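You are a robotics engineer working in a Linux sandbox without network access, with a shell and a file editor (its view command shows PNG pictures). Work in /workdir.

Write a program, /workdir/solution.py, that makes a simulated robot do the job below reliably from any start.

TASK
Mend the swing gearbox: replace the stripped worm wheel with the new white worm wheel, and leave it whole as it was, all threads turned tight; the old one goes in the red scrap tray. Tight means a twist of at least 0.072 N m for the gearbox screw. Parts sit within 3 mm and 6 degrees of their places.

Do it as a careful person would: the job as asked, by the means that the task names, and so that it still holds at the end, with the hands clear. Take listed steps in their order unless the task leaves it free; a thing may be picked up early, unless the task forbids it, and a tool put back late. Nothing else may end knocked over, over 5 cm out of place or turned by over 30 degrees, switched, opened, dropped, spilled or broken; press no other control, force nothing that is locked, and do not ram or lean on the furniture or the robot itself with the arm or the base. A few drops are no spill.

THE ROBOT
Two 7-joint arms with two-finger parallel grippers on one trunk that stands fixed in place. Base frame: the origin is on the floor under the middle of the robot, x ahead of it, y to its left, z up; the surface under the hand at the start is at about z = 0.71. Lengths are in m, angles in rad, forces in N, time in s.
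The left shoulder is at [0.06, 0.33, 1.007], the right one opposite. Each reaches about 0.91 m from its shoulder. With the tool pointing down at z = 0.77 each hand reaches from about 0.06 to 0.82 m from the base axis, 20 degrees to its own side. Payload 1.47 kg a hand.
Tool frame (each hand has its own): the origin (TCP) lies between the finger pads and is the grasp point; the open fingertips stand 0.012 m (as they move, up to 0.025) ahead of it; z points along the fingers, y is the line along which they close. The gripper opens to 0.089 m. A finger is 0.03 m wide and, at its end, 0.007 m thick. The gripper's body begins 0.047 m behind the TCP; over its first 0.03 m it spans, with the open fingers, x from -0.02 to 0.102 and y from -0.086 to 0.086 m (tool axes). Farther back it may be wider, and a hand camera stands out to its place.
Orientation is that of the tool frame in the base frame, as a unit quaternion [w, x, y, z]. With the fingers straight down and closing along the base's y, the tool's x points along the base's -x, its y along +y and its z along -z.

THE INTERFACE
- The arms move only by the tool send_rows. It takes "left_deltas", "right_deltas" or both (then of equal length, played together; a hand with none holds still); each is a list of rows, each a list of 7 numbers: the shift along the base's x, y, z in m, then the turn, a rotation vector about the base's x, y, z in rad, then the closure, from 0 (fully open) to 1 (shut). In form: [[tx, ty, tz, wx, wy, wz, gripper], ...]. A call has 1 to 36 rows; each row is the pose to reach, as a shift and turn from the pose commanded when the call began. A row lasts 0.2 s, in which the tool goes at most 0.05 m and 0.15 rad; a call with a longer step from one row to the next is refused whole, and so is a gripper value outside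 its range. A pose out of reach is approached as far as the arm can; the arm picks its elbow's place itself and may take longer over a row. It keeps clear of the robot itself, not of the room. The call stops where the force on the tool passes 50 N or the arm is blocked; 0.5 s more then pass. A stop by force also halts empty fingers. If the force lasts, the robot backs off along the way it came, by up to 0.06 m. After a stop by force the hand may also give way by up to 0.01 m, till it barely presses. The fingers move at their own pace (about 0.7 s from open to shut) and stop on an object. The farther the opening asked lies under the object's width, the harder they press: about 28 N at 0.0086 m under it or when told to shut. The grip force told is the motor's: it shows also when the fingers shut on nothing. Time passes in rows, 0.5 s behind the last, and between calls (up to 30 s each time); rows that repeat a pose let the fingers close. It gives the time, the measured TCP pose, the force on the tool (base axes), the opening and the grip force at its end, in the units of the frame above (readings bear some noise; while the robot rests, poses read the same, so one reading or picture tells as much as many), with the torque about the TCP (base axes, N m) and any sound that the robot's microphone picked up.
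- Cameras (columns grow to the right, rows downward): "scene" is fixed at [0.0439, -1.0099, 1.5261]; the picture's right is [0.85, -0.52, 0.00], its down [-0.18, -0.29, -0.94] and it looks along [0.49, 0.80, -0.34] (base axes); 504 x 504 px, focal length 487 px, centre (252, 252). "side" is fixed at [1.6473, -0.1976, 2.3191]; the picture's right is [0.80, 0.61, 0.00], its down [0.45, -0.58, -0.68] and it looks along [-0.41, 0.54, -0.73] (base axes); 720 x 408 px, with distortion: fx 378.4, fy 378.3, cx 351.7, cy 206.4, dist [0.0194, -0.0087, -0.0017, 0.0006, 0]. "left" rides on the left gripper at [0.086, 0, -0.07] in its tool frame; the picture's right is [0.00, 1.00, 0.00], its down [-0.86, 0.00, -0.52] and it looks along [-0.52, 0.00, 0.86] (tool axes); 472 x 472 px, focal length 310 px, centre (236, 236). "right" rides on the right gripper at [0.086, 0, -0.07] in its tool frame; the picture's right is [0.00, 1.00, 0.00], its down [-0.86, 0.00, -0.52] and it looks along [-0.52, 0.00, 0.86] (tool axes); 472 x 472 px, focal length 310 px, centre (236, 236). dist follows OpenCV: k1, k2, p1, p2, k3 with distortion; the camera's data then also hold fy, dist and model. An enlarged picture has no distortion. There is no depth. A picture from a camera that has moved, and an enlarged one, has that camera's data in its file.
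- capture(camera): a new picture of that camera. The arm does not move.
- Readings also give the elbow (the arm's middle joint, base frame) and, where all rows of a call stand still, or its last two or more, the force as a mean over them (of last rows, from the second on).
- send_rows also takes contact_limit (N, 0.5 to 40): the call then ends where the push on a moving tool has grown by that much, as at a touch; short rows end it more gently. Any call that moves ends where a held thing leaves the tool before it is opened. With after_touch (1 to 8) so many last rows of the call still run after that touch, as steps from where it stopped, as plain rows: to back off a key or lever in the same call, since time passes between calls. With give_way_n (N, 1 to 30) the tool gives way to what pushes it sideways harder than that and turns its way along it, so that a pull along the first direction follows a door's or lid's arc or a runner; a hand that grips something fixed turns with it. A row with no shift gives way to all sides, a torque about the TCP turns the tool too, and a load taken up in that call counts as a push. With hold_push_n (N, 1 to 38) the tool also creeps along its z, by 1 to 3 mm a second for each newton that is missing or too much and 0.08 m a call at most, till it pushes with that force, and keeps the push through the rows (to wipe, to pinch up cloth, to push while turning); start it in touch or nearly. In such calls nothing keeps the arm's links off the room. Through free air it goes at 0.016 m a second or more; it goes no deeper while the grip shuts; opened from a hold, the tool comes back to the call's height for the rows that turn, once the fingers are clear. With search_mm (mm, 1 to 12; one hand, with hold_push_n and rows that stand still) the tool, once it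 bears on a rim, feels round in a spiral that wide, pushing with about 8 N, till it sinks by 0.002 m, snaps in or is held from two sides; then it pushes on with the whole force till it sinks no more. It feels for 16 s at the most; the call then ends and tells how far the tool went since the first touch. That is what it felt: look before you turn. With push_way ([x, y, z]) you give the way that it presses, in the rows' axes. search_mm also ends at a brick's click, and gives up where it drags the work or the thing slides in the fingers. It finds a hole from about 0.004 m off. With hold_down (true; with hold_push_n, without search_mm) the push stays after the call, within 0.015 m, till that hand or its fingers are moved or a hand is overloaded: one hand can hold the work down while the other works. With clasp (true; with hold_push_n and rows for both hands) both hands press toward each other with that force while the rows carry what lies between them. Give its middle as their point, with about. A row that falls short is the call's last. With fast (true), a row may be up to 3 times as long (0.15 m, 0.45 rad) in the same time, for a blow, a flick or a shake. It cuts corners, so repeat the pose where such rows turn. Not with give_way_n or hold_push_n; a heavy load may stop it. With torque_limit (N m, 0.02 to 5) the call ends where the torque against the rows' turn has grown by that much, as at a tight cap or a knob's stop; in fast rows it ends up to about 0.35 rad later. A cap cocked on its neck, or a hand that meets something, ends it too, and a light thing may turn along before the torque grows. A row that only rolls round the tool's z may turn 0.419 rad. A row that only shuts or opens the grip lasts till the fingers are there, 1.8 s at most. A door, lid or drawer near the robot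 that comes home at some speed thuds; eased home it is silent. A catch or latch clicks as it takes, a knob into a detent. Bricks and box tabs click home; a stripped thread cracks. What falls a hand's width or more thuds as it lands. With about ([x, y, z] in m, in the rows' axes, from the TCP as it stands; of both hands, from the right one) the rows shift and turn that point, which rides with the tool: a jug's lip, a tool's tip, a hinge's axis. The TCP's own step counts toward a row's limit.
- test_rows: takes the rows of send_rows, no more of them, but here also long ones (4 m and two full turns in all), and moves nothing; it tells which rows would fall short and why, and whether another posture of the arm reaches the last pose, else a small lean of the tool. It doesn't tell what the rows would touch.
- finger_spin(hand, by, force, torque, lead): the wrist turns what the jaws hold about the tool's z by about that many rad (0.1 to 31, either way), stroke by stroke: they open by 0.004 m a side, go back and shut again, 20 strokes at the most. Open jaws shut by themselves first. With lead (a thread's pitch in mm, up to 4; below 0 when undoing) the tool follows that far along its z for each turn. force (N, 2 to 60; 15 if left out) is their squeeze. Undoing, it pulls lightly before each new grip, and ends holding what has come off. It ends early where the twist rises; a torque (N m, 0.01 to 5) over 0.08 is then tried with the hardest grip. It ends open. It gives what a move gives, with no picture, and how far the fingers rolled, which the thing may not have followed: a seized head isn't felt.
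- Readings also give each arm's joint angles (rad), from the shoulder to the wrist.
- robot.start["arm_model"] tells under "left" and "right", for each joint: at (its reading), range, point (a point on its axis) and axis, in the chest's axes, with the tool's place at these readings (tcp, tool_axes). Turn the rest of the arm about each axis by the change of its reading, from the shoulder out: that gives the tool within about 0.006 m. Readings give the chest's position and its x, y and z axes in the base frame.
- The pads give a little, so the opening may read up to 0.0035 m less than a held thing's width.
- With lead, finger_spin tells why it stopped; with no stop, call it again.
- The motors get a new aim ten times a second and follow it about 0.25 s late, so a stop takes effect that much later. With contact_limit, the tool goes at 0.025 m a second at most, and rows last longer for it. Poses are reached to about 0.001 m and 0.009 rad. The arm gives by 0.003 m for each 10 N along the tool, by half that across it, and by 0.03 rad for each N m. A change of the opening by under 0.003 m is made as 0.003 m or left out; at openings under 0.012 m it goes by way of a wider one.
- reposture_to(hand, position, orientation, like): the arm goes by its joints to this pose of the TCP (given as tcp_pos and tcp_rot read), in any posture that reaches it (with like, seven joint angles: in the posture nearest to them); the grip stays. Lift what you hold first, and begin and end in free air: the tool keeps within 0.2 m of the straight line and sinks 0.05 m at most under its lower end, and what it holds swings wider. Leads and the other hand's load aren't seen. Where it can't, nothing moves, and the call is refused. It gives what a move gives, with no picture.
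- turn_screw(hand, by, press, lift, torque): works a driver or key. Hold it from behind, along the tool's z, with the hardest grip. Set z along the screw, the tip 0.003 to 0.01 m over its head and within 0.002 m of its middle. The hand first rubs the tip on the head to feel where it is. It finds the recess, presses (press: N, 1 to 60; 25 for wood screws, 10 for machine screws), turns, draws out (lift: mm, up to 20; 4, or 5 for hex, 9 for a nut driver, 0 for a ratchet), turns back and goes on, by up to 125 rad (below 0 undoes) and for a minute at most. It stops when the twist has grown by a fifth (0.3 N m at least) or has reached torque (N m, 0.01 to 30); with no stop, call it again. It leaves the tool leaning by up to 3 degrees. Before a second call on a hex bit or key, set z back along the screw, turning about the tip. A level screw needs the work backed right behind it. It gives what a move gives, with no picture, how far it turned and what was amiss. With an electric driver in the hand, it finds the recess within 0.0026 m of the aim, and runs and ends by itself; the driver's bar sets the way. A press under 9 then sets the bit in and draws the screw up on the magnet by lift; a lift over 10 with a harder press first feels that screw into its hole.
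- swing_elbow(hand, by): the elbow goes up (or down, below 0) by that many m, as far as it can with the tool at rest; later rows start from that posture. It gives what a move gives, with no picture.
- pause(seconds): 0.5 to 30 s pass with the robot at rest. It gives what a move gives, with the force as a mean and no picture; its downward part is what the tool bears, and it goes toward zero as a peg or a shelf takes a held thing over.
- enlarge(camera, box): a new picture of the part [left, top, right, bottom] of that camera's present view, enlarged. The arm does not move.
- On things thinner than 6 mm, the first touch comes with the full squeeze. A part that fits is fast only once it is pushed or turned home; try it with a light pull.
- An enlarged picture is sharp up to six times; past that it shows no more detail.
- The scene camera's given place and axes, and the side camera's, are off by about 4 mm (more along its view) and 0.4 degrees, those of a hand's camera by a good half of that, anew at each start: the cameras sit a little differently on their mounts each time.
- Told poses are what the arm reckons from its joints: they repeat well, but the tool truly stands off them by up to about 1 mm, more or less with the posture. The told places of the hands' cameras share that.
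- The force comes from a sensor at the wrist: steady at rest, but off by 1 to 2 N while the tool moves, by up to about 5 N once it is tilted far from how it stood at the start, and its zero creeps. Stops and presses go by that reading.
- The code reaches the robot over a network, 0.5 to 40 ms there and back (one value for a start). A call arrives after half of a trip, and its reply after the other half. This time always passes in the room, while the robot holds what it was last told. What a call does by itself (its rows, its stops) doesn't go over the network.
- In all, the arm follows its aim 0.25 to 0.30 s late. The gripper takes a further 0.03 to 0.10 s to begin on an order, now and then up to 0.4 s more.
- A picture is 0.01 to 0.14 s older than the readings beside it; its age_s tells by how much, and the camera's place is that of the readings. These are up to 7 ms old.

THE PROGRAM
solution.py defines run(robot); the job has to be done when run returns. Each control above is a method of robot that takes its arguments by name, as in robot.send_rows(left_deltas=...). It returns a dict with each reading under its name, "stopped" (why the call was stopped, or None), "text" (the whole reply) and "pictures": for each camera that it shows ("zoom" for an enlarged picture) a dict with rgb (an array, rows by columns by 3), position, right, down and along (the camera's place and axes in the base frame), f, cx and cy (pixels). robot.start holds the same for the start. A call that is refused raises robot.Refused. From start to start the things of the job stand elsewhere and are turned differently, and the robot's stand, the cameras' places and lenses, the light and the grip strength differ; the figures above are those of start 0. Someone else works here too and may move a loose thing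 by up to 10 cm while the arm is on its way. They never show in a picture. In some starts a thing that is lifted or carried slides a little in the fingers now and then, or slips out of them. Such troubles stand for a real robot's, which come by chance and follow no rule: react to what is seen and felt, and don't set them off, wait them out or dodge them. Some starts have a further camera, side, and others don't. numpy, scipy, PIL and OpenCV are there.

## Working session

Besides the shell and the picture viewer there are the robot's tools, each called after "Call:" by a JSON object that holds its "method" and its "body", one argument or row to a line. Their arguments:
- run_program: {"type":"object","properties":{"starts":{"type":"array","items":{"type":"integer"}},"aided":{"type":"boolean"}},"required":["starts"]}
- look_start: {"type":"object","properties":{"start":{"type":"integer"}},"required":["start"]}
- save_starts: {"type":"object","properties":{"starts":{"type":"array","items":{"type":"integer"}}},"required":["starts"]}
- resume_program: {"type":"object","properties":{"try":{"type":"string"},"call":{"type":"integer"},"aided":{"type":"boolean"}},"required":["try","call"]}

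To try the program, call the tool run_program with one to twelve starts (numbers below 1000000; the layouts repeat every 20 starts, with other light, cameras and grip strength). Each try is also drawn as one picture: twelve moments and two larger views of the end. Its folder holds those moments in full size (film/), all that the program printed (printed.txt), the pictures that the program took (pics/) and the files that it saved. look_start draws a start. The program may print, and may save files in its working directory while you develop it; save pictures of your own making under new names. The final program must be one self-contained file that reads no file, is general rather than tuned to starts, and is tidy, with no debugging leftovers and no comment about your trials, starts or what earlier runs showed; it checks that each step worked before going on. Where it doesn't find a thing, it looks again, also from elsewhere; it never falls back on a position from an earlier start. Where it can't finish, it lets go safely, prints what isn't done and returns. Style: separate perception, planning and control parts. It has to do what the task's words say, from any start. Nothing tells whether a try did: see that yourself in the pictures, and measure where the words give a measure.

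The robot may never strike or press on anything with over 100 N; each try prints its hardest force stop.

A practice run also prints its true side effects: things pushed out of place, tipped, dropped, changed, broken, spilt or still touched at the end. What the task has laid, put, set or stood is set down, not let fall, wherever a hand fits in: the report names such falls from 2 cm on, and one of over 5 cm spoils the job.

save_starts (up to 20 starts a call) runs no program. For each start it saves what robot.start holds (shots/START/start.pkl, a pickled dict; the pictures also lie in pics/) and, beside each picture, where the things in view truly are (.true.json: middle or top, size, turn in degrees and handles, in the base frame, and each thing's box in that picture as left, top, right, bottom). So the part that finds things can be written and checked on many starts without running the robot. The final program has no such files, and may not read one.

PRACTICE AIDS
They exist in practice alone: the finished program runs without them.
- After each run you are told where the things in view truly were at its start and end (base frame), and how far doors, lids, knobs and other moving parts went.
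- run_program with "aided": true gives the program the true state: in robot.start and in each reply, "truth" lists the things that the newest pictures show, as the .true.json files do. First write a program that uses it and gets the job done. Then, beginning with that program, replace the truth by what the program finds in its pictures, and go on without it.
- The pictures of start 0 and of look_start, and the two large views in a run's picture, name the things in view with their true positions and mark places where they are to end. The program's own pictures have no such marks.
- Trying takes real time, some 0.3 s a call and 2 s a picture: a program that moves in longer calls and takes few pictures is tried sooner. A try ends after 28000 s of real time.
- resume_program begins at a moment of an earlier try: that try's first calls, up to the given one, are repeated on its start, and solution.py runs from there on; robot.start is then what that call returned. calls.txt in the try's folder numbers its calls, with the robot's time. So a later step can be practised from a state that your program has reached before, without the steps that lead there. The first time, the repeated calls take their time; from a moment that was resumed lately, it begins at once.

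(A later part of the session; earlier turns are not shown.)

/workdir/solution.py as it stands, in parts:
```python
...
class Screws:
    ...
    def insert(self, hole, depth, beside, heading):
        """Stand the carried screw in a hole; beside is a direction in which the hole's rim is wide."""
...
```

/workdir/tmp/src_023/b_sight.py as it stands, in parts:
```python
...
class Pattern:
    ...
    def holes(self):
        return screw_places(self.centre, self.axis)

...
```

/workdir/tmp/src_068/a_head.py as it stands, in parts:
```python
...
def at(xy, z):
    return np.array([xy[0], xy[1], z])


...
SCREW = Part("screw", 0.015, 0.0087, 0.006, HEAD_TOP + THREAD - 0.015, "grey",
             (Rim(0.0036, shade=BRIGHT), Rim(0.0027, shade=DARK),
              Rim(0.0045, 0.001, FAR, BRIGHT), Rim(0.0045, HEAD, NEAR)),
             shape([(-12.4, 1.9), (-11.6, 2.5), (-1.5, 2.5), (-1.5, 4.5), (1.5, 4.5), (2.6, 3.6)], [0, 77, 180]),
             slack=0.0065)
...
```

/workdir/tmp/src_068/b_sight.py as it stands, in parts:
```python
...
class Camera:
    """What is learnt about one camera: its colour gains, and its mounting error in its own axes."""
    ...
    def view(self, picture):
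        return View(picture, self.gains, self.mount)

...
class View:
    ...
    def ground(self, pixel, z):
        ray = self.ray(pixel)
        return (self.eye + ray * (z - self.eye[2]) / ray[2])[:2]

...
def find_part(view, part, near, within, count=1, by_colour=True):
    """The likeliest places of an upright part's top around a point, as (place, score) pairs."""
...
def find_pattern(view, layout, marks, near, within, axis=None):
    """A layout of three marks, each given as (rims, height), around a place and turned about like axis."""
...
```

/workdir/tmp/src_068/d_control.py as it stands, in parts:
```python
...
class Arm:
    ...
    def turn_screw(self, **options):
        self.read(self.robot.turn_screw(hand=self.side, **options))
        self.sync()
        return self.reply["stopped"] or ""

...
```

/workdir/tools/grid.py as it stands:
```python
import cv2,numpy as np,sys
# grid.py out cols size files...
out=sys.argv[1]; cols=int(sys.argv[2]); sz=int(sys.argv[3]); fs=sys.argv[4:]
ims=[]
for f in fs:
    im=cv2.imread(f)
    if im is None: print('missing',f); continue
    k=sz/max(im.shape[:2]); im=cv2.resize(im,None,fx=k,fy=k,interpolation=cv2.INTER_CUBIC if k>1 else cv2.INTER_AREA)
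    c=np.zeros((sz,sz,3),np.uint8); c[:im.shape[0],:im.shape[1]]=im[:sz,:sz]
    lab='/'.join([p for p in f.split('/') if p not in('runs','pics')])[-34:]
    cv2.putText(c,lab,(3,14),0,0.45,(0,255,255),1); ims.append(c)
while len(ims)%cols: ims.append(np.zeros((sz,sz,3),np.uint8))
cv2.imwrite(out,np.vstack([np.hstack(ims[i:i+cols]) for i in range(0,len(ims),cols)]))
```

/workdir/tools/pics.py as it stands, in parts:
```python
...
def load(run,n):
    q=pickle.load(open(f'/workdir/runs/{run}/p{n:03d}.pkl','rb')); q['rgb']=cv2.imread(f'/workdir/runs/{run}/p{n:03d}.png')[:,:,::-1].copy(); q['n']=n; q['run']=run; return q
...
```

View /workdir/tmp/g3.png

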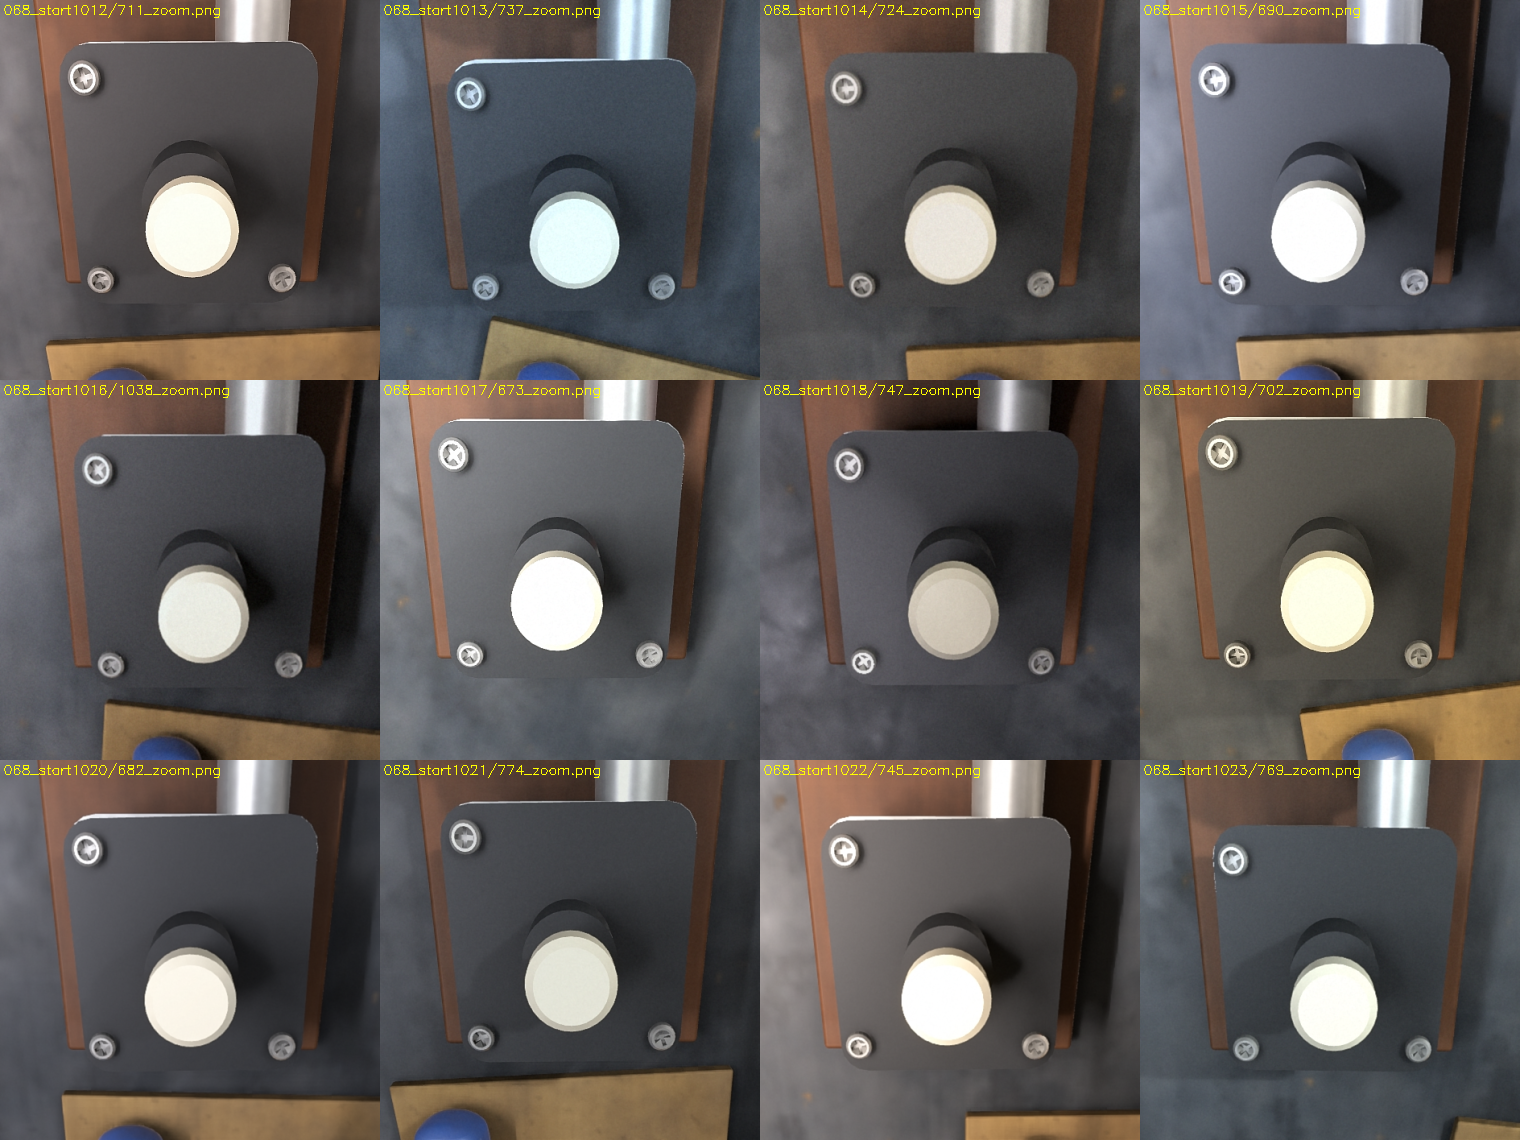

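```bash
cd /workdir && sed -n 1,80p src/b_sight.py; sed -n 139,176p src/b_sight.py; sed -n 259,305p src/b_sight.py; sed -n 383,397p src/b_sight.py; cat tools/base.py tools/pics.py; grep -n "THREAD\b\|HEAD_TOP =\|PLATE_TOP =\|SCREW = \|TIGHT_TWIST =\|PRESS =" src/a_head.py src/c_plan.py src/e_job.py | head -20
```

```text
# ---------------------------------------------------------------------------------------------
# Perception
# ---------------------------------------------------------------------------------------------

class Camera:
    """What is learnt about one camera: its colour gains, and its mounting error in its own axes."""

    def __init__(self, picture):
        pixels = picture["rgb"].reshape(-1, 3).astype(float)
        pixels = pixels[(pixels[:, 1] > 35) & (pixels.max(axis=1) < 245)]
        grey = np.median(pixels / pixels[:, 1:2], axis=0) * np.median(pixels[:, 1])
        self.gains = np.float32(0.35 / grey)
        self.mount = np.zeros(6)
        self.focal, self.middle = picture["f"], picture["cx"]

    def box_around(self, point, radius):
        """The square of the picture that shows a ball around a point given in the tool's axes."""
        seen = CAMERA_AXES @ (point - CAMERA_PLACE)
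        half = int(np.clip(self.focal * radius / seen[2], 40, self.middle))
        column, row = np.clip(self.middle + self.focal * seen[:2] / seen[2], half, 2 * self.middle - half)
        return [int(column) - half, int(row) - half, int(column) + half, int(row) + half]

    def view(self, picture):
        return View(picture, self.gains, self.mount)

    def calibrate(self, sightings):
        """Fit the mounting error to (view, pattern) pairs of the seated screws; tells whether they agree."""
        def misfit(guess):
            mount, true_places = guess[:6], laid_out(SCREW_LAYOUT, guess[6:8], guess[8])
            errors = [mount[:3] / [0.002, 0.002, 0.0045], mount[3:] / 0.004]
            for view, pattern in sightings:
                mended = View(view.picture, self.gains, mount)
                for seen, true in zip(pattern.places[pattern.visible], true_places[pattern.visible]):
                    errors.append((mended.ground(view.pixel(at(seen, HEAD_TOP)), HEAD_TOP) - true) / 0.0003)
            return np.concatenate(errors)

        first = sightings[0][1]
        fit = least_squares(misfit, [*self.mount, *first.centre, first.axis], x_scale=0.001)
        if fit.cost < 30:
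            self.mount = fit.x[:6]
        return fit.cost < 30


class View:
    """A picture together with the place and the axes of the camera that took it."""

    def __init__(self, picture, gains, mount):
        told = np.array([picture["right"], picture["down"], picture["along"]]).T
        self.picture, self.gains = picture, gains
        self.image = picture["rgb"].astype(np.float32) * gains
        self.eye = np.array(picture["position"]) + told @ mount[:3]
        self.axes = told @ turn(mount[3:])
        self.focal = picture["f"]
        self.middle = np.array([picture["cx"], picture["cy"]]) - 0.5

    def pixel(self, points):
        seen = (points - self.eye) @ self.axes
        return self.middle + self.focal * seen[..., :2] / np.maximum(seen[..., 2:], 1e-6)

    def ray(self, pixel):
        return self.axes @ np.append((np.asarray(pixel) - self.middle) / self.focal, 1)

    def ground(self, pixel, z):
        ray = self.ray(pixel)
        return (self.eye + ray * (z - self.eye[2]) / ray[2])[:2]

    def grain(self, point):
        """The size of one pixel at a point."""
        return length(point - self.eye) / self.focal

    def from_above(self, grid, z):
        """The picture laid on a level plane, and which cells of the grid it covers."""
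        levels = np.full((grid.count, grid.count), z)
        pixels = self.pixel(np.dstack([grid.places, levels])).astype(np.float32)
        image = cv2.remap(self.image, pixels, None, cv2.INTER_LINEAR, borderMode=cv2.BORDER_REPLICATE)
        return image, ((pixels >= 0) & (pixels <= np.array(self.image.shape[1::-1]) - 1)).all(axis=2)


class Grid:
def edge_field(view, grid, z):
    """The slopes of the picture on a level plane, scaled so that a clear edge is above 1 in any light."""
    image, covered = view.from_above(grid, z)
    along_x, along_y = np.gradient(blur(image, 1.2), axis=(0, 1))
    slope = (along_x + 1j * along_y) * covered[..., None]
    energy = np.mean(np.abs(slope) ** 2, axis=2)
    contrast = blur(energy, 2.5) + 3 * np.median(energy[covered] if covered.any() else 0) + 2e-6
    return slope / np.sqrt(contrast)[..., None]


def rim_scores(view, grid, rims, top):
    """For each cell, how well the picture's edges follow the rims of a thing that stands there."""
    away = bearing(grid.centre - view.eye[:2])
    total = 0
    for rim in rims:
        slope = edge_field(view, grid, top - rim.drop)
        cells = rim.radius / grid.step
        rows, columns = np.mgrid[-int(cells) - 3:int(cells) + 4, -int(cells) - 3:int(cells) + 4]
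        angle = np.arctan2(columns, rows)
        ring = np.exp(-(np.hypot(rows, columns) - cells) ** 2) * (rim.arc * np.cos(angle - away) >= 0)
        ring /= ring.sum()
        if rim.shade == EITHER:
            total += correlate(np.mean(slope ** 2, axis=2), ring * np.exp(2j * angle))
        else:
            total += correlate(np.mean(slope * np.abs(slope), axis=2), -rim.shade * ring * np.exp(1j * angle))
    return total / len(rims)


def find_part(view, part, near, within, count=1, by_colour=True):
    """The likeliest places of an upright part's top around a point, as (place, score) pairs."""
    grid = Grid(near, within + part.width / 2 + 0.003, max(0.8 * view.grain(near), 0.00018))
    scores = rim_scores(view, grid, part.rims, near[2])
    if by_colour:
        image = view.from_above(grid, near[2])[0]
        scores = scores * np.minimum(1, 1.6 * blur(tinted(view, image, part), part.width / 4 / grid.step))
    return [(at(xy, near[2]), score) for xy, score in grid.peaks(scores, near[:2], within, count, part.width)]


def laid_out(layout, centre, axis):
    return centre + layout @ np.array([unit(axis), unit(axis + np.pi / 2)])


@dataclass
class Pattern:
    """Three screws or screw holes: the pose that fits them, and where and how well each is seen.

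    The gearbox's centre is its spindle, and its axis points from there to the motor.
    """
    centre: np.ndarray
    axis: float
    holes: np.ndarray
    places: np.ndarray
    scores: np.ndarray

    @property
    def visible(self):
        return self.scores > 0.6

    @property
    def count(self):
        return int(np.sum(self.visible))


def find_pattern(view, layout, marks, near, within, axis=None):
    """A layout of three marks, each given as (rims, height), around a place and turned about like axis."""
    grid = Grid(near, within + 0.052, max(0.8 * view.grain(at(near, marks[0][1])), 0.00025))
    play = 0.0008 + grid.step
    levels = {mark: rim_scores(view, grid, *mark) for mark in set(marks)}
    scores = [levels[mark] for mark in marks]
    window = np.ones((2 * int(play / grid.step) + 1,) * 2)
    spread = np.array([cv2.dilate(np.sqrt(level.clip(0, 1)), window) for level in scores])
    centres = Grid(near, within, play).places.reshape(-1, 1, 2)
    swing = np.clip(within / 0.04, 0.3, 0.7)
    angles = np.arange(-np.pi, np.pi, 0.02) if axis is None else axis + np.arange(-swing, swing, 0.02)
    fits = np.array([spread[(range(3), *grid.cell(laid_out(layout, centres, angle)))].sum(axis=1)
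                     for angle in angles])
    best_angle, best_centre = np.unravel_index(np.argmax(fits), fits.shape)
    guesses = laid_out(layout, centres[best_centre], angles[best_angle])
    places, peaks = map(np.array, zip(*(grid.peak(level, guess, 2 * play) for level, guess in zip(scores, guesses))))
    weights = 2000 * peaks.clip(0.05, 1)[:, None] ** 2
    pose = least_squares(lambda p: ((laid_out(layout, p[:2], p[2]) - places) * weights).ravel(),
                         [*centres[best_centre, 0], angles[best_angle]], loss="soft_l1").x
    return Pattern(pose[:2], pose[2], laid_out(layout, pose[:2], pose[2]), places, peaks)


def find_tip(view, near):
    """The pixel of the driver's tip, or None: where its shaft, rising from the picture's foot, ends."""
    half = round(SHAFT_RADIUS / view.grain(near))
    downward, across = np.abs(np.gradient(np.log(blur(view.image.mean(axis=2), 1.5) + 0.03)))
    sides = np.sqrt(np.roll(across, half, axis=1) * np.roll(across, -half, axis=1))
    stretch = cv2.blur(sides, (1, 2 * half + 1))
    ending = np.roll(stretch, -half, axis=0) - np.roll(stretch, half, axis=0)
    scores = np.sqrt(ending.clip(0) * cv2.blur(downward, (2 * half - 1, 1)))
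    rows, columns = np.indices(scores.shape)
    expected = view.pixel(near)
    scores[np.hypot(columns - expected[0], rows - expected[1]) > 4 * half] = 0
    row, column = np.unravel_index(np.argmax(scores), scores.shape)
    return np.array([column, row]) if scores[row, column] > 0.012 else None


import numpy as np, cv2, pickle
from scipy.spatial.transform import Rotation as Rot
np.set_printoptions(precision=4,suppress=True,linewidth=160)
def q2R(q): return Rot.from_quat([q[1],q[2],q[3],q[0]]).as_matrix()
def R2q(R):
    x,y,z,w=Rot.from_matrix(R).as_quat(); return [w,x,y,z]
DOWN=np.diag([-1.,1,-1])
def Rz(a): return Rot.from_rotvec([0,0,a]).as_matrix()
def Ry(a): return Rot.from_rotvec([0,a,0]).as_matrix()
def Rx(a): return Rot.from_rotvec([a,0,0]).as_matrix()
def V(*a): return np.array(a,float)
LOG=[True]
SKIP=('time_s','left_','right_','chest','right joints','left joints','head pan')
def extra(d): return ' | '.join(l for l in d['text'].split('\n') if not l.startswith(SKIP))
class Arm:
    def __init__(s,robot,hand):
        s.r=robot; s.h=hand; s.upd(robot.start); s.g=1-s.o/0.089; s.g=0. if s.g<0.01 else s.g; s.sync()
    def sync(s): s.cp=s.p.copy(); s.cR=s.R.copy()
    def upd(s,d):
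        s.d=d; s.p=np.array(d[s.h+'_tcp_pos']); s.R=q2R(d[s.h+'_tcp_rot'])
        s.F=np.array(d[s.h+'_ft_force']); s.o=d[s.h+'_opening']; s.T=np.array(d[s.h+'_torque']); s.gf=d[s.h+'_grip_force']
    def log(s,tag):
        yaw=np.degrees(np.arctan2(-s.R[1,0],-s.R[0,0]))
        if LOG[0] or s.d['stopped'] or extra(s.d): print(f"{s.d['time_s']:.0f}",tag,s.h[0],s.p,f'y{yaw:.0f}','F',s.F,'Tz',s.T[2],'o',s.o,extra(s.d).replace('the force on the tool changed by as much as was asked; the commanded pose now lies on the row\'s line, as far along as the tool got','touch'))
    def rows(s,p,R,g,step,astep,hold):
        dp=p-s.cp; w=Rot.from_matrix(R@s.cR.T).as_rotvec()
        n=int(max(1,np.ceil(np.linalg.norm(dp)/step),np.ceil(np.linalg.norm(w)/astep)))
        return [list(map(float,[*(dp*k/n),*(w*k/n),g])) for k in list(range(1,n+1))+[n]*hold]
    def go(s,p=None,R=None,g=None,step=0.04,astep=0.13,hold=0,o=None,**kw):
        p=s.cp if p is None else np.array(p,float); R=s.cR if R is None else R
        if o is not None: g=float(np.clip(1-o/0.089,0,1))
        if g is not None: s.g=g
        rows=s.rows(p,R,s.g,step,astep,hold)
        d=s.r.send_rows(**{s.h+'_deltas':rows},**kw); s.upd(d)
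        if d['stopped'] or 'hold_push_n' in kw or 'give_way_n' in kw: s.sync()
        else: s.cp=p.copy(); s.cR=R.copy()
        s.log('go')
        return d
    def by(s,dx,dy,dz,**kw): return s.go(s.cp+V(dx,dy,dz),**kw)
    def call(s,name,**kw):
        d=getattr(s.r,name)(hand=s.h,**kw); s.upd(d); s.sync(); s.log(name); return d
    def pause(s,t=0.5):
        d=s.r.pause(seconds=t); s.upd(d); s.log('pause'); return d
    def shot(s,name,box=None,at=None,half=60):
        if at is not None:
            pic=s.r.capture(camera=s.h)['pictures'][s.h]; u,v=proj(pic,at); u=np.clip(u,half,472-half); v=np.clip(v,half,472-half)
            box=[int(u-half),int(v-half),int(u-half)+2*half,int(v-half)+2*half]
        d=s.r.capture(camera=s.h) if box is None else s.r.enlarge(camera=s.h,box=box)
        pic=d['pictures'][s.h if box is None else 'zoom']; pic=dict(pic); pic['tcp']=s.p.copy(); pic['R']=s.R.copy(); save(name,pic); return d
def proj(pic,p):
    q=np.array(p,float)-pic['position']; z=q@pic['along']
    return pic['cx']+pic['f']*(q@pic['right'])/z, pic['cy']+pic['f']*(q@pic['down'])/z
def save(name,pic):
    cv2.imwrite(name+'.png',pic['rgb'][:,:,::-1]); pickle.dump(pic,open(name+'.pkl','wb'))
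def things(d,*names):
    for t in d.get('truth',[]):
        if any(n in t['name'] for n in names): print('   T',t['name'],t.get('centre'),t.get('yaw'),t.get('tilt'),t.get('foot_top_z'))
def roll_room(A):
    j=A.d[A.h+'_joint angles'][6]; sgn=1 if A.h=='right' else 1
    return j
def yaw_rows(A,a,g,dz=0.,base=0.,z0=0.,step=0.41):
    n=int(np.ceil(abs(a)/step)); return [[0,0,float(z0+dz*k/n),0,0,float(base+a*k/n),g] for k in range(1,n+1)]
def send(A,rows,tag='rows',**kw):
    d=A.r.send_rows(**{A.h+'_deltas':rows},**kw); A.upd(d); A.g=rows[-1][6]
    if d['stopped']: A.sync()
    else: A.cp=A.cp+V(*rows[-1][:3]); A.cR=Rot.from_rotvec(rows[-1][3:6]).as_matrix()@A.cR
    A.log(tag); return d
import pickle,glob,cv2,numpy as np,os
def load(run,n):
    q=pickle.load(open(f'/workdir/runs/{run}/p{n:03d}.pkl','rb')); q['rgb']=cv2.imread(f'/workdir/runs/{run}/p{n:03d}.png')[:,:,::-1].copy(); q['n']=n; q['run']=run; return q
def labelled(run,test):
    for f in sorted(glob.glob(f'/workdir/runs/{run}/p*.pkl')):
        q=pickle.load(open(f,'rb'))
        if test(q['label']): yield load(run,int(os.path.basename(f)[1:-4]))
def T(q,name): return [t for t in (q['truth'] or []) if t['name']==name]
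def sheet(out,ims,cols,size=None):
    if size: ims=[cv2.resize(i,(size,size),interpolation=cv2.INTER_AREA if i.shape[0]>size else cv2.INTER_CUBIC) for i in ims]
    ims=list(ims)
    while len(ims)%cols: ims.append(np.zeros_like(ims[0]))
    cv2.imwrite(out,np.vstack([np.hstack(ims[i:i+cols]) for i in range(0,len(ims),cols)])[:,:,::-1])
def tool(q):
    r,d,a=(np.array(q[k]) for k in('right','down','along'))
    x=-0.8563*d-0.5166*a; z=-0.5166*d+0.8563*a
    return np.array(q['position'])-0.086*x+0.07*z,np.stack([x,r,z],1)
src/a_head.py:99:PLATE_TOP = HOUSING_TOP + PLATE
src/a_head.py:102:HEAD_TOP = PLATE_TOP + HEAD
src/a_head.py:104:THREAD = 0.005
src/a_head.py:213:SCREW = Part("screw", 0.015, 0.0087, 0.006, HEAD_TOP + THREAD - 0.015, "grey",
src/a_head.py:218:HELD_SCREW = replace(SCREW, rims=(Rim(0.0045, 0.001, FAR), Rim(0.0028)))
src/e_job.py:643:PRESS = 17
src/e_job.py:644:TIGHT_TWIST = 0.18
src/e_job.py:895:        lifts[screw] = float(np.clip(arm.place[2] - plate[2] - 0.003, 0, THREAD))
src/e_job.py:903:            if before > THREAD / 2:
src/e_job.py:905:            self.spin(screw, 1, int((THREAD - 0.0012 - before) / STROKE_RISE))
src/e_job.py:915:        low = self.close_in(screw) + (HEAD + THREAD - SCREW.depth) * UP
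src/e_job.py:950:        lifts[screw] = THREAD
src/e_job.py:1054:            scout.lifts[screw] = THREAD
src/e_job.py:1062:            if lifts[screw] < THREAD / 2:
```

```bash
cd /workdir && cat runs/068_start1016/pics/510_zoom.json; echo; sed -n 92,125p src/a_head.py; sed -n 205,225p src/a_head.py; cat > tmp/y1.py <<'E'
import sys, json, cv2, numpy as np
sys.path.insert(0,'/workdir')
import solution as S
np.set_printoptions(precision=4,suppress=True,linewidth=160)
def pic(run,name):
    j=json.load(open(f'runs/{run}/pics/{name}.json')); j['rgb']=cv2.imread(f'runs/{run}/pics/{name}.png')[:,:,::-1].copy(); return j
run='068_start1016'
p0=pic(run,'000_right'); print({k:v for k,v in p0.items() if k!='rgb'})
E
python tmp/y1.py
```

```text
{"position": [0.5712, -0.0149, 0.9844], "right": [0.9938, 0.1114, 0.0014], "down": [0.0945, -0.8496, 0.5189], "along": [0.0589, -0.5156, -0.8548], "f": 753.1, "cx": 236.0, "cy": 525.5, "age_s": 0.041}
TABLE = 0.71
BOARD_TOP = TABLE + 0.008
FOOT_TOP = TABLE + 0.014
TRAY_FLOOR = TABLE + 0.004
HOUSING_TOP = TABLE + 0.063
SPINDLE_TOP = TABLE + 0.113
PLATE = 0.0037
PLATE_TOP = HOUSING_TOP + PLATE
PLATE_EDGE = 0.038
HEAD = 0.0036
HEAD_TOP = PLATE_TOP + HEAD
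PITCH = 0.0007
THREAD = 0.005
RACK_TOP = BOARD_TOP + 0.007
SCREW_LAYOUT = np.array([[0.030, 0.031], [-0.030, 0.031], [-0.030, -0.031]])
MOTOR_CORNERS = np.array([[0.027, 0.022], [0.027, -0.022]])
RACK_LAYOUT = np.array([[-0.032, 0], [0, 0], [0.032, 0]])
DRIVER_AXIS = TABLE + 0.0235
DRIVER_SLOPE = np.radians(3.4)
HANDLE_WIDTH = 0.029
HANDLE_GAP = 0.052
SHAFT_RADIUS = 0.003
DRIVER_REACH = 0.179
NECK_TO_TIP = 0.119

# Upright boxes as (along, across, half the length, half the width, top, whether a part can lie on it).
# Those of the motor count from the spindle, the others from the screwdriver's butt.
MOTOR_BLOCKS = ((0.05, 0, 0.1, 0.055, FOOT_TOP, True),
                (0, 0, 0.039, 0.038, PLATE_TOP, True),
                (0, 0, 0.0135, 0.0135, TABLE + 0.126, False),
                (0.085, -0.016, 0.037, 0.034, TABLE + 0.088, False),
                (0.09, -0.016, 0.06, 0.008, TABLE + 0.06, False))
BOARD_BLOCKS = ((0.102, 0.048, 0.1125, 0.08, BOARD_TOP, True),
                (0.152, 0.093, 0.045, 0.009, RACK_TOP, True),
            shape([(-19, 7.6), (-7, 7.6), (-4.7, 10.9), (4.7, 10.9), (7, 9)], [0, 78, 90, 180]))
COVER = Part("cover", 0.031, 0.0268, 0.017, HOUSING_TOP, "grey",
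             (Rim(0.0135), Rim(0.0029, shade=DARK)))
COLLAR = Part("collar", 0.010, 0.0187, 0.0088, TABLE + 0.080, "yellow",
              (Rim(0.0095), Rim(0.003, 0.0003)),
              shape([(-5, 9.5), (5, 9.5)], [0, 90]))
OLD_WHEEL = Part("stripped wheel", 0.036, 0.0145, 0.015, TABLE + 0.044, "yellow", WHEEL_RIMS, WHEEL_SHAPE)
NEW_WHEEL = Part("white wheel", 0.036, 0.0145, 0.015, TABLE + 0.044, "white", WHEEL_RIMS, WHEEL_SHAPE)
SCREW = Part("screw", 0.015, 0.0087, 0.006, HEAD_TOP + THREAD - 0.015, "grey",
             (Rim(0.0036, shade=BRIGHT), Rim(0.0027, shade=DARK),
              Rim(0.0045, 0.001, FAR, BRIGHT), Rim(0.0045, HEAD, NEAR)),
             shape([(-12.4, 1.9), (-11.6, 2.5), (-1.5, 2.5), (-1.5, 4.5), (1.5, 4.5), (2.6, 3.6)], [0, 77, 180]),
             slack=0.0065)
HELD_SCREW = replace(SCREW, rims=(Rim(0.0045, 0.001, FAR), Rim(0.0028)))
THREADED_HOLE = (Rim(0.0024, shade=DARK),)
PLAIN_HOLE = (Rim(0.0028, shade=DARK),)
COVERED_HOLE = (Rim(0.0028),)

{'position': [0.3344, -0.1944, 1.1147], 'right': [0.0001, 1.0, 0.001], 'down': [0.8543, -0.0005, 0.5198], 'along': [0.5198, 0.0008, -0.8543], 'f': 309.5, 'cx': 236.0, 'cy': 236.0, 'age_s': 0.018}
```

```bash
cd /workdir && cat >> tmp/y1.py <<'E'
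cam=S.Camera(p0)
for name in ['490_zoom','510_zoom','521_zoom','669_zoom','671_zoom']:
    v=cam.view(pic(run,name))
    c=v.ground(np.array([236,236]),S.PLATE_TOP)
    marks=[(S.SCREW.rims,S.HEAD_TOP+S.THREAD)]*3
    p=S.find_pattern(v,S.SCREW_LAYOUT,marks,c,0.012,None)
    p=S.find_pattern(v,S.SCREW_LAYOUT,marks,p.centre,0.012,p.axis)
    print(name,p.centre,round(p.axis,3),p.scores,(p.places-p.holes).ravel()*1000)
    for k in range(3):
        q,s=S.find_part(v,S.SCREW,S.at(p.holes[k],S.HEAD_TOP+S.THREAD),0.006,by_colour=False)[0]
        print('    ',k,(q[:2]-p.holes[k])*1000,round(s,2),q[:2])
E
python tmp/y1.py
```

```text
{'position': [0.3344, -0.1944, 1.1147], 'right': [0.0001, 1.0, 0.001], 'down': [0.8543, -0.0005, 0.5198], 'along': [0.5198, 0.0008, -0.8543], 'f': 309.5, 'cx': 236.0, 'cy': 236.0, 'age_s': 0.018}
490_zoom [ 0.5771 -0.0507] 0.139 [0.2324 1.0117 1.0797] [ 3.012  -0.286  -0.0705  0.8037  0.0619 -0.7981]
     0 [ 5.1493 -2.3601] 0.24 [ 0.6077 -0.0181]
     1 [-0.2142  0.8568] 0.95 [ 0.5429 -0.0233]
     2 [ 0.     -0.9028] 1.09 [ 0.5517 -0.0864]
510_zoom [ 0.5803 -0.0521] -3.031 [1.0781 1.0921 0.3301] [-0.7188 -0.0619  0.6491  0.0537  1.2546  0.6839]
     0 [-0.9017 -0.2254] 1.08 [ 0.553  -0.0865]
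     1 [0.6807 0.    ] 1.08 [ 0.6142 -0.0796]
     2 [-0.4297  2.1485] 0.24 [ 0.6062 -0.0158]
521_zoom [ 0.5803 -0.0522] -3.035 [1.0907 1.0806 0.3437] [-0.8443 -0.0632  0.7465  0.0506  1.0955  0.9028]
     0 [-0.6772 -0.2257] 1.11 [ 0.5531 -0.0864]
     1 [0.6811 0.227 ] 1.06 [ 0.6141 -0.0796]
     2 [1.2903 0.8602] 0.24 [ 0.6081 -0.0173]
669_zoom [ 0.5803 -0.0525] -3.031 [1.074  1.0922 0.3461] [-0.8801 -0.0724  0.7361  0.0589  1.5754  0.9373]
     0 [-0.8974  0.    ] 1.08 [ 0.553  -0.0866]
     1 [0.676 0.   ] 1.06 [ 0.6143 -0.08  ]
     2 [1.2816 0.4272] 0.25 [ 0.608  -0.0179]
671_zoom [ 0.5801 -0.0521] -3.034 [1.0424 1.0745 0.3506] [-0.6828 -0.0509  0.6618  0.0277  0.2972  1.6338]
     0 [-0.9045 -0.2261] 1.05 [ 0.5527 -0.0864]
     1 [0.6862 0.2287] 1.05 [ 0.6139 -0.0795]
     2 [0.2165 1.0824] 0.24 [ 0.6068 -0.017 ]
```

```bash
cd /workdir && cat > tmp/y2.py <<'E'
import sys, json, cv2, numpy as np
sys.path.insert(0,'/workdir')
import solution as S
np.set_printoptions(precision=4,suppress=True,linewidth=160)
def pic(run,name):
    j=json.load(open(f'runs/{run}/pics/{name}.json')); j['rgb']=cv2.imread(f'runs/{run}/pics/{name}.png')[:,:,::-1].copy(); return j
run='068_start1016'
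cam=S.Camera(pic(run,'000_right'))
v=cam.view(pic(run,'1038_zoom'))
ref=S.find_pattern(v,S.SCREW_LAYOUT,[(S.SCREW.rims,S.HEAD_TOP)]*3,np.array([0.578,-0.052]),0.012,None)
print(ref)
for name in ['463_zoom','490_zoom','510_zoom','521_zoom','669_zoom','671_zoom','693_zoom','695_zoom']:
    v=cam.view(pic(run,name))
    marks=[(S.SCREW.rims,S.HEAD_TOP+S.THREAD)]*3
    p=S.find_pattern(v,S.SCREW_LAYOUT,marks,ref.centre,0.012,ref.axis)
    print(name,p.centre,round(p.axis,3),p.scores,(p.places-ref.holes).ravel()*1000)
    for k in range(3):
        q,s=S.find_part(v,S.SCREW,S.at(ref.holes[k],S.HEAD_TOP+S.THREAD),0.006,by_colour=False)[0]
        print('    ',k,(q[:2]-ref.holes[k])*1000,round(s,2),q[:2])
E
python tmp/y2.py; P=runs/068_start1016/pics; python tools/grid.py tmp/g1.png 3 472 $P/440_zoom.png $P/444_zoom.png $P/463_zoom.png $P/527_zoom.png $P/529_zoom.png $P/693_zoom.png
```

```text
Pattern(centre=array([ 0.5775, -0.0547]), axis=np.float64(1.6804394060809722), holes=array([[ 0.5434, -0.0283],
       [ 0.5499, -0.0879],
       [ 0.6115, -0.0811]]), places=array([[ 0.5435, -0.0285],
       [ 0.55  , -0.0877],
       [ 0.6113, -0.081 ]]), scores=array([1.0476, 1.1057, 0.9538]))
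463_zoom [ 0.5786 -0.048 ] 1.74 [0.9992 0.3437 0.2285] [-0.4034  4.5723  3.0311  4.462   2.9034  9.4277]
     0 [-0.6378  4.677 ] 0.96 [ 0.5427 -0.0236]
     1 [3.1487 4.4981] 0.35 [ 0.5531 -0.0834]
     2 [2.931  2.7055] 0.32 [ 0.6145 -0.0784]
490_zoom [ 0.5781 -0.052 ] 1.714 [0.7157 1.0867 0.2331] [-0.4034  4.3223  1.7811  1.462   0.1534  3.9277]
     0 [-0.4288  4.9315] 0.97 [ 0.5429 -0.0233]
     1 [1.8139 1.5871] 1.06 [ 0.5517 -0.0863]
     2 [2.5011 1.819 ] 0.34 [ 0.614  -0.0793]
510_zoom [ 0.58   -0.0531] 1.685 [0.7443 1.0959 1.0809] [-1.1534  2.5723  3.0311  1.462   2.6534  1.4277]
     0 [-1.7122  2.7824] 0.83 [ 0.5416 -0.0255]
     1 [3.1695 1.5848] 1.08 [ 0.5531 -0.0863]
     2 [2.4967 1.5888] 1.09 [ 0.614  -0.0795]
521_zoom [ 0.58   -0.0531] 1.684 [0.7306 1.1148 1.0714] [-1.1534  2.5723  3.0311  1.462   2.6534  1.4277]
     0 [-1.5012  2.7879] 0.81 [ 0.5419 -0.0255]
     1 [3.1744 1.5872] 1.11 [ 0.5531 -0.0863]
     2 [2.4978 1.3625] 1.06 [ 0.614  -0.0797]
669_zoom [ 0.5802 -0.0533] 1.686 [0.8578 1.0502 1.0679] [-1.1534  2.5723  3.2811  1.212   2.9034  1.1777]
     0 [-1.4931  2.7728] 0.85 [ 0.5419 -0.0255]
     1 [3.1531 1.3513] 1.08 [ 0.5531 -0.0865]
     2 [2.7036 1.1265] 1.06 [ 0.6143 -0.08  ]
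671_zoom [ 0.5798 -0.0532] 1.684 [0.6552 1.0646 1.0833] [-1.1534  2.5723  2.7811  1.462   2.4034  1.4277]
     0 [-1.7149  2.7868] 0.86 [ 0.5416 -0.0255]
     1 [2.9513 1.5892] 1.06 [ 0.5529 -0.0863]
     2 [2.288  1.3728] 1.04 [ 0.6138 -0.0797]
693_zoom [ 0.5775 -0.0548] 1.673 [1.0431 1.1119 1.0408] [ 0.3466  0.0723  0.0311  0.212  -0.3466 -0.3223]
     0 [0.4279 0.    ] 1.06 [ 0.5438 -0.0283]
     1 [0.     0.2266] 1.1 [ 0.5499 -0.0877]
     2 [-0.2284 -0.2284] 1.04 [ 0.6113 -0.0813]
695_zoom [ 0.5775 -0.0548] 1.674 [1.0022 1.0808 1.0756] [ 0.3466 -0.1777  0.0311  0.212  -0.3466 -0.3223]
     0 [0.424 0.   ] 0.98 [ 0.5438 -0.0283]
     1 [0.     0.2236] 1.08 [ 0.5499 -0.0877]
     2 [-0.4495 -0.2247] 1.05 [ 0.6111 -0.0813]
```

View /workdir/tmp/g1.png

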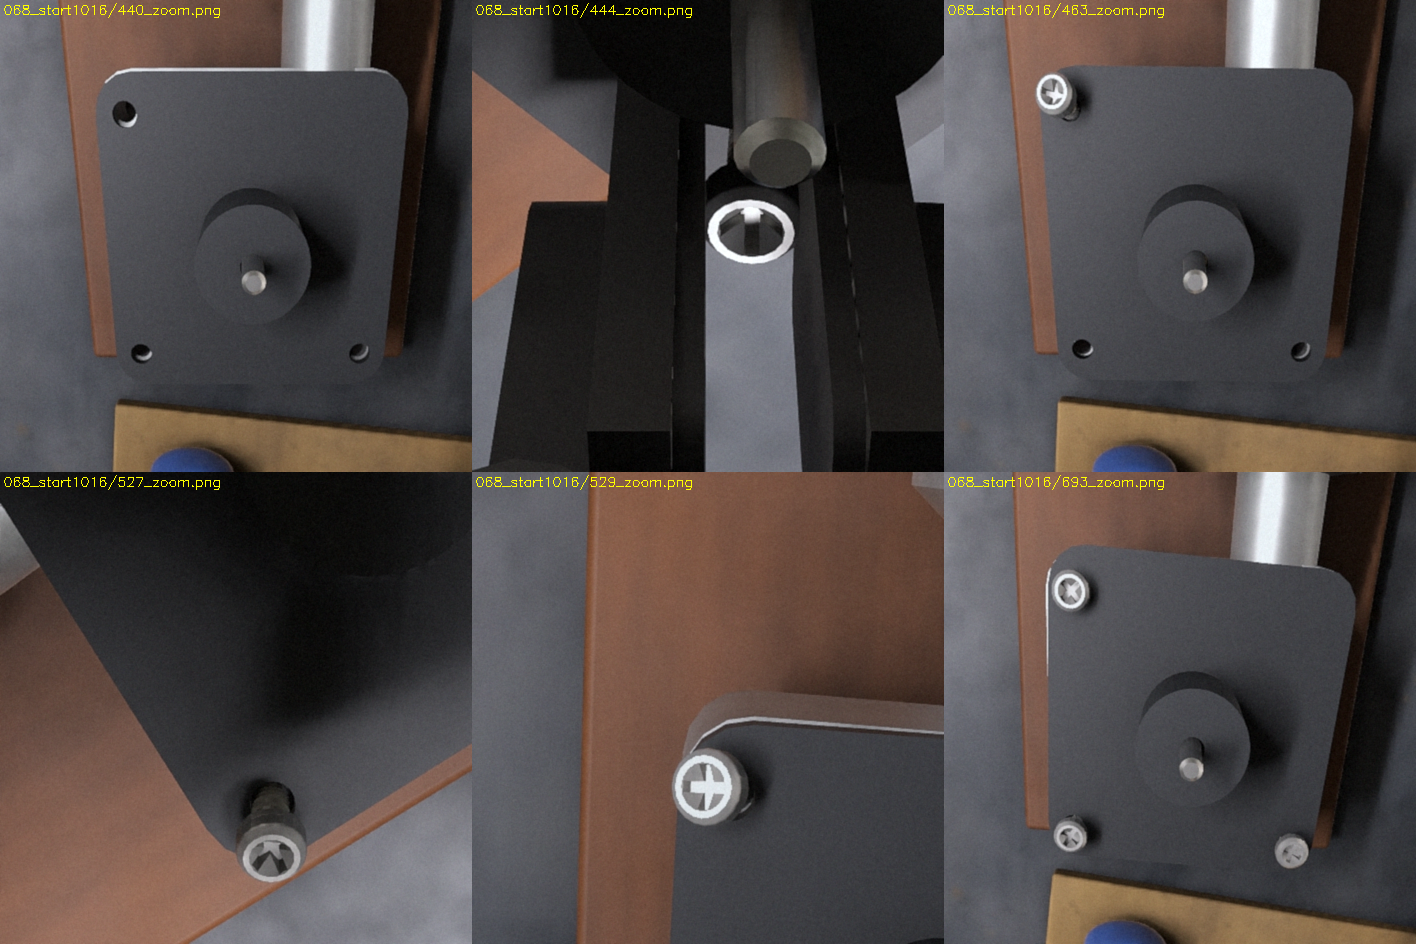

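```bash
cd /workdir && sed -n 706,752p runs/068_start1016/calls.txt | tr '\n' ';'; echo; grep -n "def turn_screw" -A14 src/d_control.py; sed -n 640,784p src/e_job.py
cat > solution.py <<'E'
import numpy as np
def show(d):
    print(' | '.join(l for l in d['text'].split('\n') if not l.startswith(('left_','chest','right_joint','right_elbow'))))
    for t in d.get('truth',[]):
        if 'screw' in t['name'] or 'cover' in t['name']: print('   T',{k:v for k,v in t.items() if k not in('box',)})
def run(robot):
    show(robot.start)
    show(robot.capture(camera='right'))
    show(robot.turn_screw(hand='right',by=60,press=17,lift=4,torque=0.12))
    show(robot.capture(camera='right'))
E
```

```text
706 1382.1 s reposture_to;707 1382.9 s send_rows;708 1388.6 s send_rows;709 1390.0 s send_rows;710 1392.9 s send_rows;711 1394.0 s send_rows;712 1394.1 s enlarge;713 1395.2 s send_rows;714 1396.8 s send_rows;715 1397.7 s send_rows;716 1397.8 s enlarge;717 1398.6 s send_rows;718 1445.4 s turn_screw;719 1446.2 s send_rows;720 1447.1 s send_rows;721 1452.1 s send_rows;722 1453.5 s send_rows;723 1456.5 s send_rows;724 1457.7 s send_rows;725 1457.7 s enlarge;726 1458.7 s send_rows;727 1460.5 s send_rows;728 1461.4 s send_rows;729 1461.5 s enlarge;730 1462.3 s send_rows;731 1489.2 s turn_screw;732 1490.2 s send_rows;733 1491.3 s send_rows;734 1492.5 s send_rows;735 1493.4 s send_rows;736 1494.8 s send_rows;737 1497.7 s send_rows;738 1500.8 s send_rows;739 1502.0 s send_rows;740 1505.6 s send_rows;741 1507.2 s send_rows;742 1508.8 s send_rows;743 1511.9 s send_rows;744 1513.5 s send_rows;745 1515.1 s send_rows;746 1516.5 s send_rows;747 1517.2 s send_rows;748 1520.2 s send_rows;749 1522.0 s reposture_to;750 1525.1 s send_rows;751 1527.5 s send_rows;752 1532.2 s send_rows;
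263:    def turn_screw(self, **options):
264-        self.read(self.robot.turn_screw(hand=self.side, **options))
265-        self.sync()
266-        return self.reply["stopped"] or ""
267-
268-    def look(self, point=None, radius=None):
269-        """A view from the hand's camera, enlarged around a point if one is given."""
270-        if point is None:
271-            picture = self.robot.capture(camera=self.side)["pictures"][self.side]
272-        else:
273-            box = self.camera.box_around((point - self.place) @ self.axes, radius)
274-            picture = self.robot.enlarge(camera=self.side, box=box)["pictures"]["zoom"]
275-        return self.camera.view({**picture, "position": picture["position"] - self.level * UP})
# Working the screws
# ---------------------------------------------------------------------------------------------

PRESS = 17
TIGHT_TWIST = 0.18


class Screwdriver:
    """Brings the driver into the right hand, works it, and lays it back in its cradle.

    The right hand can pick it up only by the side, but has to work it from behind: the left hand
    holds it by its neck while the right one changes between the two grips. The handle is oval, so
    that its width between the fingers depends on how it has rolled.
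    """

    def __init__(self, scout):
        self.scout, self.left, self.right = scout, scout.left, scout.right
        self.taken = self.from_behind = False
        self.tip = DRIVER_REACH * UP
        self.misses = 0

    @property
    def neck(self):
        return handover_place(self.scout.cradle)

    def is_in(self, arm):
        return self.taken and arm.holds(HANDLE_WIDTH, play=0.008)

    def lift(self, place, heading, lean):
        """Take the lying driver by its handle, with the fingers at a place or as near to it as they get."""
        right = self.right
        right.travel(place + 0.045 * UP, heading, place[2] + 0.16, HANDLE_GAP)
        if right.move(lean=lean, contact_limit=8) or right.touch(place, 4, slow=0.02):
            right.move(right.aim + 0.003 * UP)
        if right.place[2] < place[2] + 0.015:
            right.grip(0)
        self.taken, self.from_behind = True, False
        if not self.is_in(right):
            right.grip(HANDLE_GAP)
            raise Missing("the fingers did not find the screwdriver")
        right.rise(right.aim[2] + 0.04 + 0.08 * length(lean), step=0.01)

    def lay(self, *grip):
        right, (place, heading, _) = self.right, handle_pose(self.scout.cradle, *grip)
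        right.travel(place + 0.035 * UP, heading)
        right.touch(place - 0.009 * UP, 3, slow=0.024)
        right.grip(HANDLE_GAP)
        right.rise(CRUISE)
        self.scout.driver, self.taken = self.scout.cradle, False

    def tidy(self):
        """See that the driver lies in its cradle, and bring it there if it does not."""
        scout = self.scout
        for _ in range(4):
            seen = scout.locate_driver()
            if seen.lies_like(scout.cradle):
                return
            grips = handle_grips(seen, scout.cradle, fixtures(scout.gearbox, scout.cradle))
            grip = grips[self.misses % len(grips)]
            place, heading, lean = handle_pose(seen, *grip)
            self.misses += 1
            self.lift(place - 0.005 * UP, heading, lean)
            self.misses = 0
            self.lay(*grip)
        raise Unfinished("the screwdriver does not lie in its cradle")

    def advance_left(self):
        left = self.left
        left.travel(self.neck + [0, 0.26, 0.02], np.pi / 2, gap=0 if self.is_in(left) else 0.06)
        left.move(self.neck + [0, 0.16, 0], lean=[-np.pi / 2, 0, 0])
        left.move(self.neck + [0, 0.06, 0])
        left.touch(self.neck + [0, 0.008, 0], 4)

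    def withdraw_left(self):
        self.left.grip(0.06)
        self.left.move(self.neck + [0, 0.16, 0])
        self.left.rest()

    def hand_to_left(self):
        left, right = self.left, self.right
        if self.from_behind:
            self.raise_tip()
            right.move(self.neck + (self.tip[2] - NECK_TO_TIP) * UP, -np.pi / 2, np.zeros(3))
        else:
            place, lean = crosswise_pose(self.neck)
            right.travel(self.neck + [0.02, -0.19, -0.05], -np.pi / 2)
            right.follow([right.pose(place - [0, 0.05, 0], lean=lean), right.pose(place, lean=lean)])
        self.advance_left()
        left.grip(0)
        if not self.is_in(left):
            self.withdraw_left()
            raise Missing("the left hand has missed the screwdriver")
        right.grip(0.055)

    def take_from_left(self, from_behind):
        """Take the handle with the right hand; it tries lower down too, for the driver may have slid."""
        right = self.right
        behind = self.neck + (DRIVER_REACH - NECK_TO_TIP) * UP, np.zeros(3)
        place, lean = behind if from_behind else crosswise_pose(self.neck)
        for lower in (0, 0.017):
            right.move(place - lower * UP, -np.pi / 2, lean, 0.055, dwell=2)
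            if length(self.left.aim - self.neck) > 0.07:
                self.advance_left()
            right.grip(0)
            if self.is_in(right):
                self.from_behind, self.tip = from_behind, DRIVER_REACH * UP
                self.withdraw_left()
                return
            right.grip(0.055)
        raise Missing("the right hand has missed the screwdriver")

    def fetch(self):
        if not self.is_in(self.left) and not self.is_in(self.right):
            self.tidy()
            self.lift(*cradle_pose(self.scout.driver, self.scout.cradle))
        if self.is_in(self.right) and not self.from_behind:
            self.hand_to_left()
        if not self.is_in(self.right):
            self.take_from_left(from_behind=True)

    def put_down(self):
        """Lay the driver in its cradle if a hand holds it."""
        right = self.right
        if self.is_in(right) and self.from_behind:
            self.hand_to_left()
        if self.is_in(self.left):
            self.take_from_left(from_behind=False)
        if self.is_in(right):
            if length(right.lean) > 1:
                right.follow([right.pose(right.aim - [0, 0.05, 0]),
                              right.pose(self.neck + [0.02, -0.19, -0.05], lean=np.zeros(3))])
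            self.lay()

    @property
    def tip_place(self):
        return self.right.place + self.right.axes @ self.tip

    def bring_tip(self, goal, heading, dwell=0):
        place, lean = driver_pose(goal, self.tip, heading)
        self.right.move(place, heading, lean, dwell=dwell)

    def raise_tip(self):
        self.bring_tip(at(self.tip_place, max(self.tip_place[2], TIP_CRUISE)), self.right.heading)

    def carry_tip(self, goal, heading):
```

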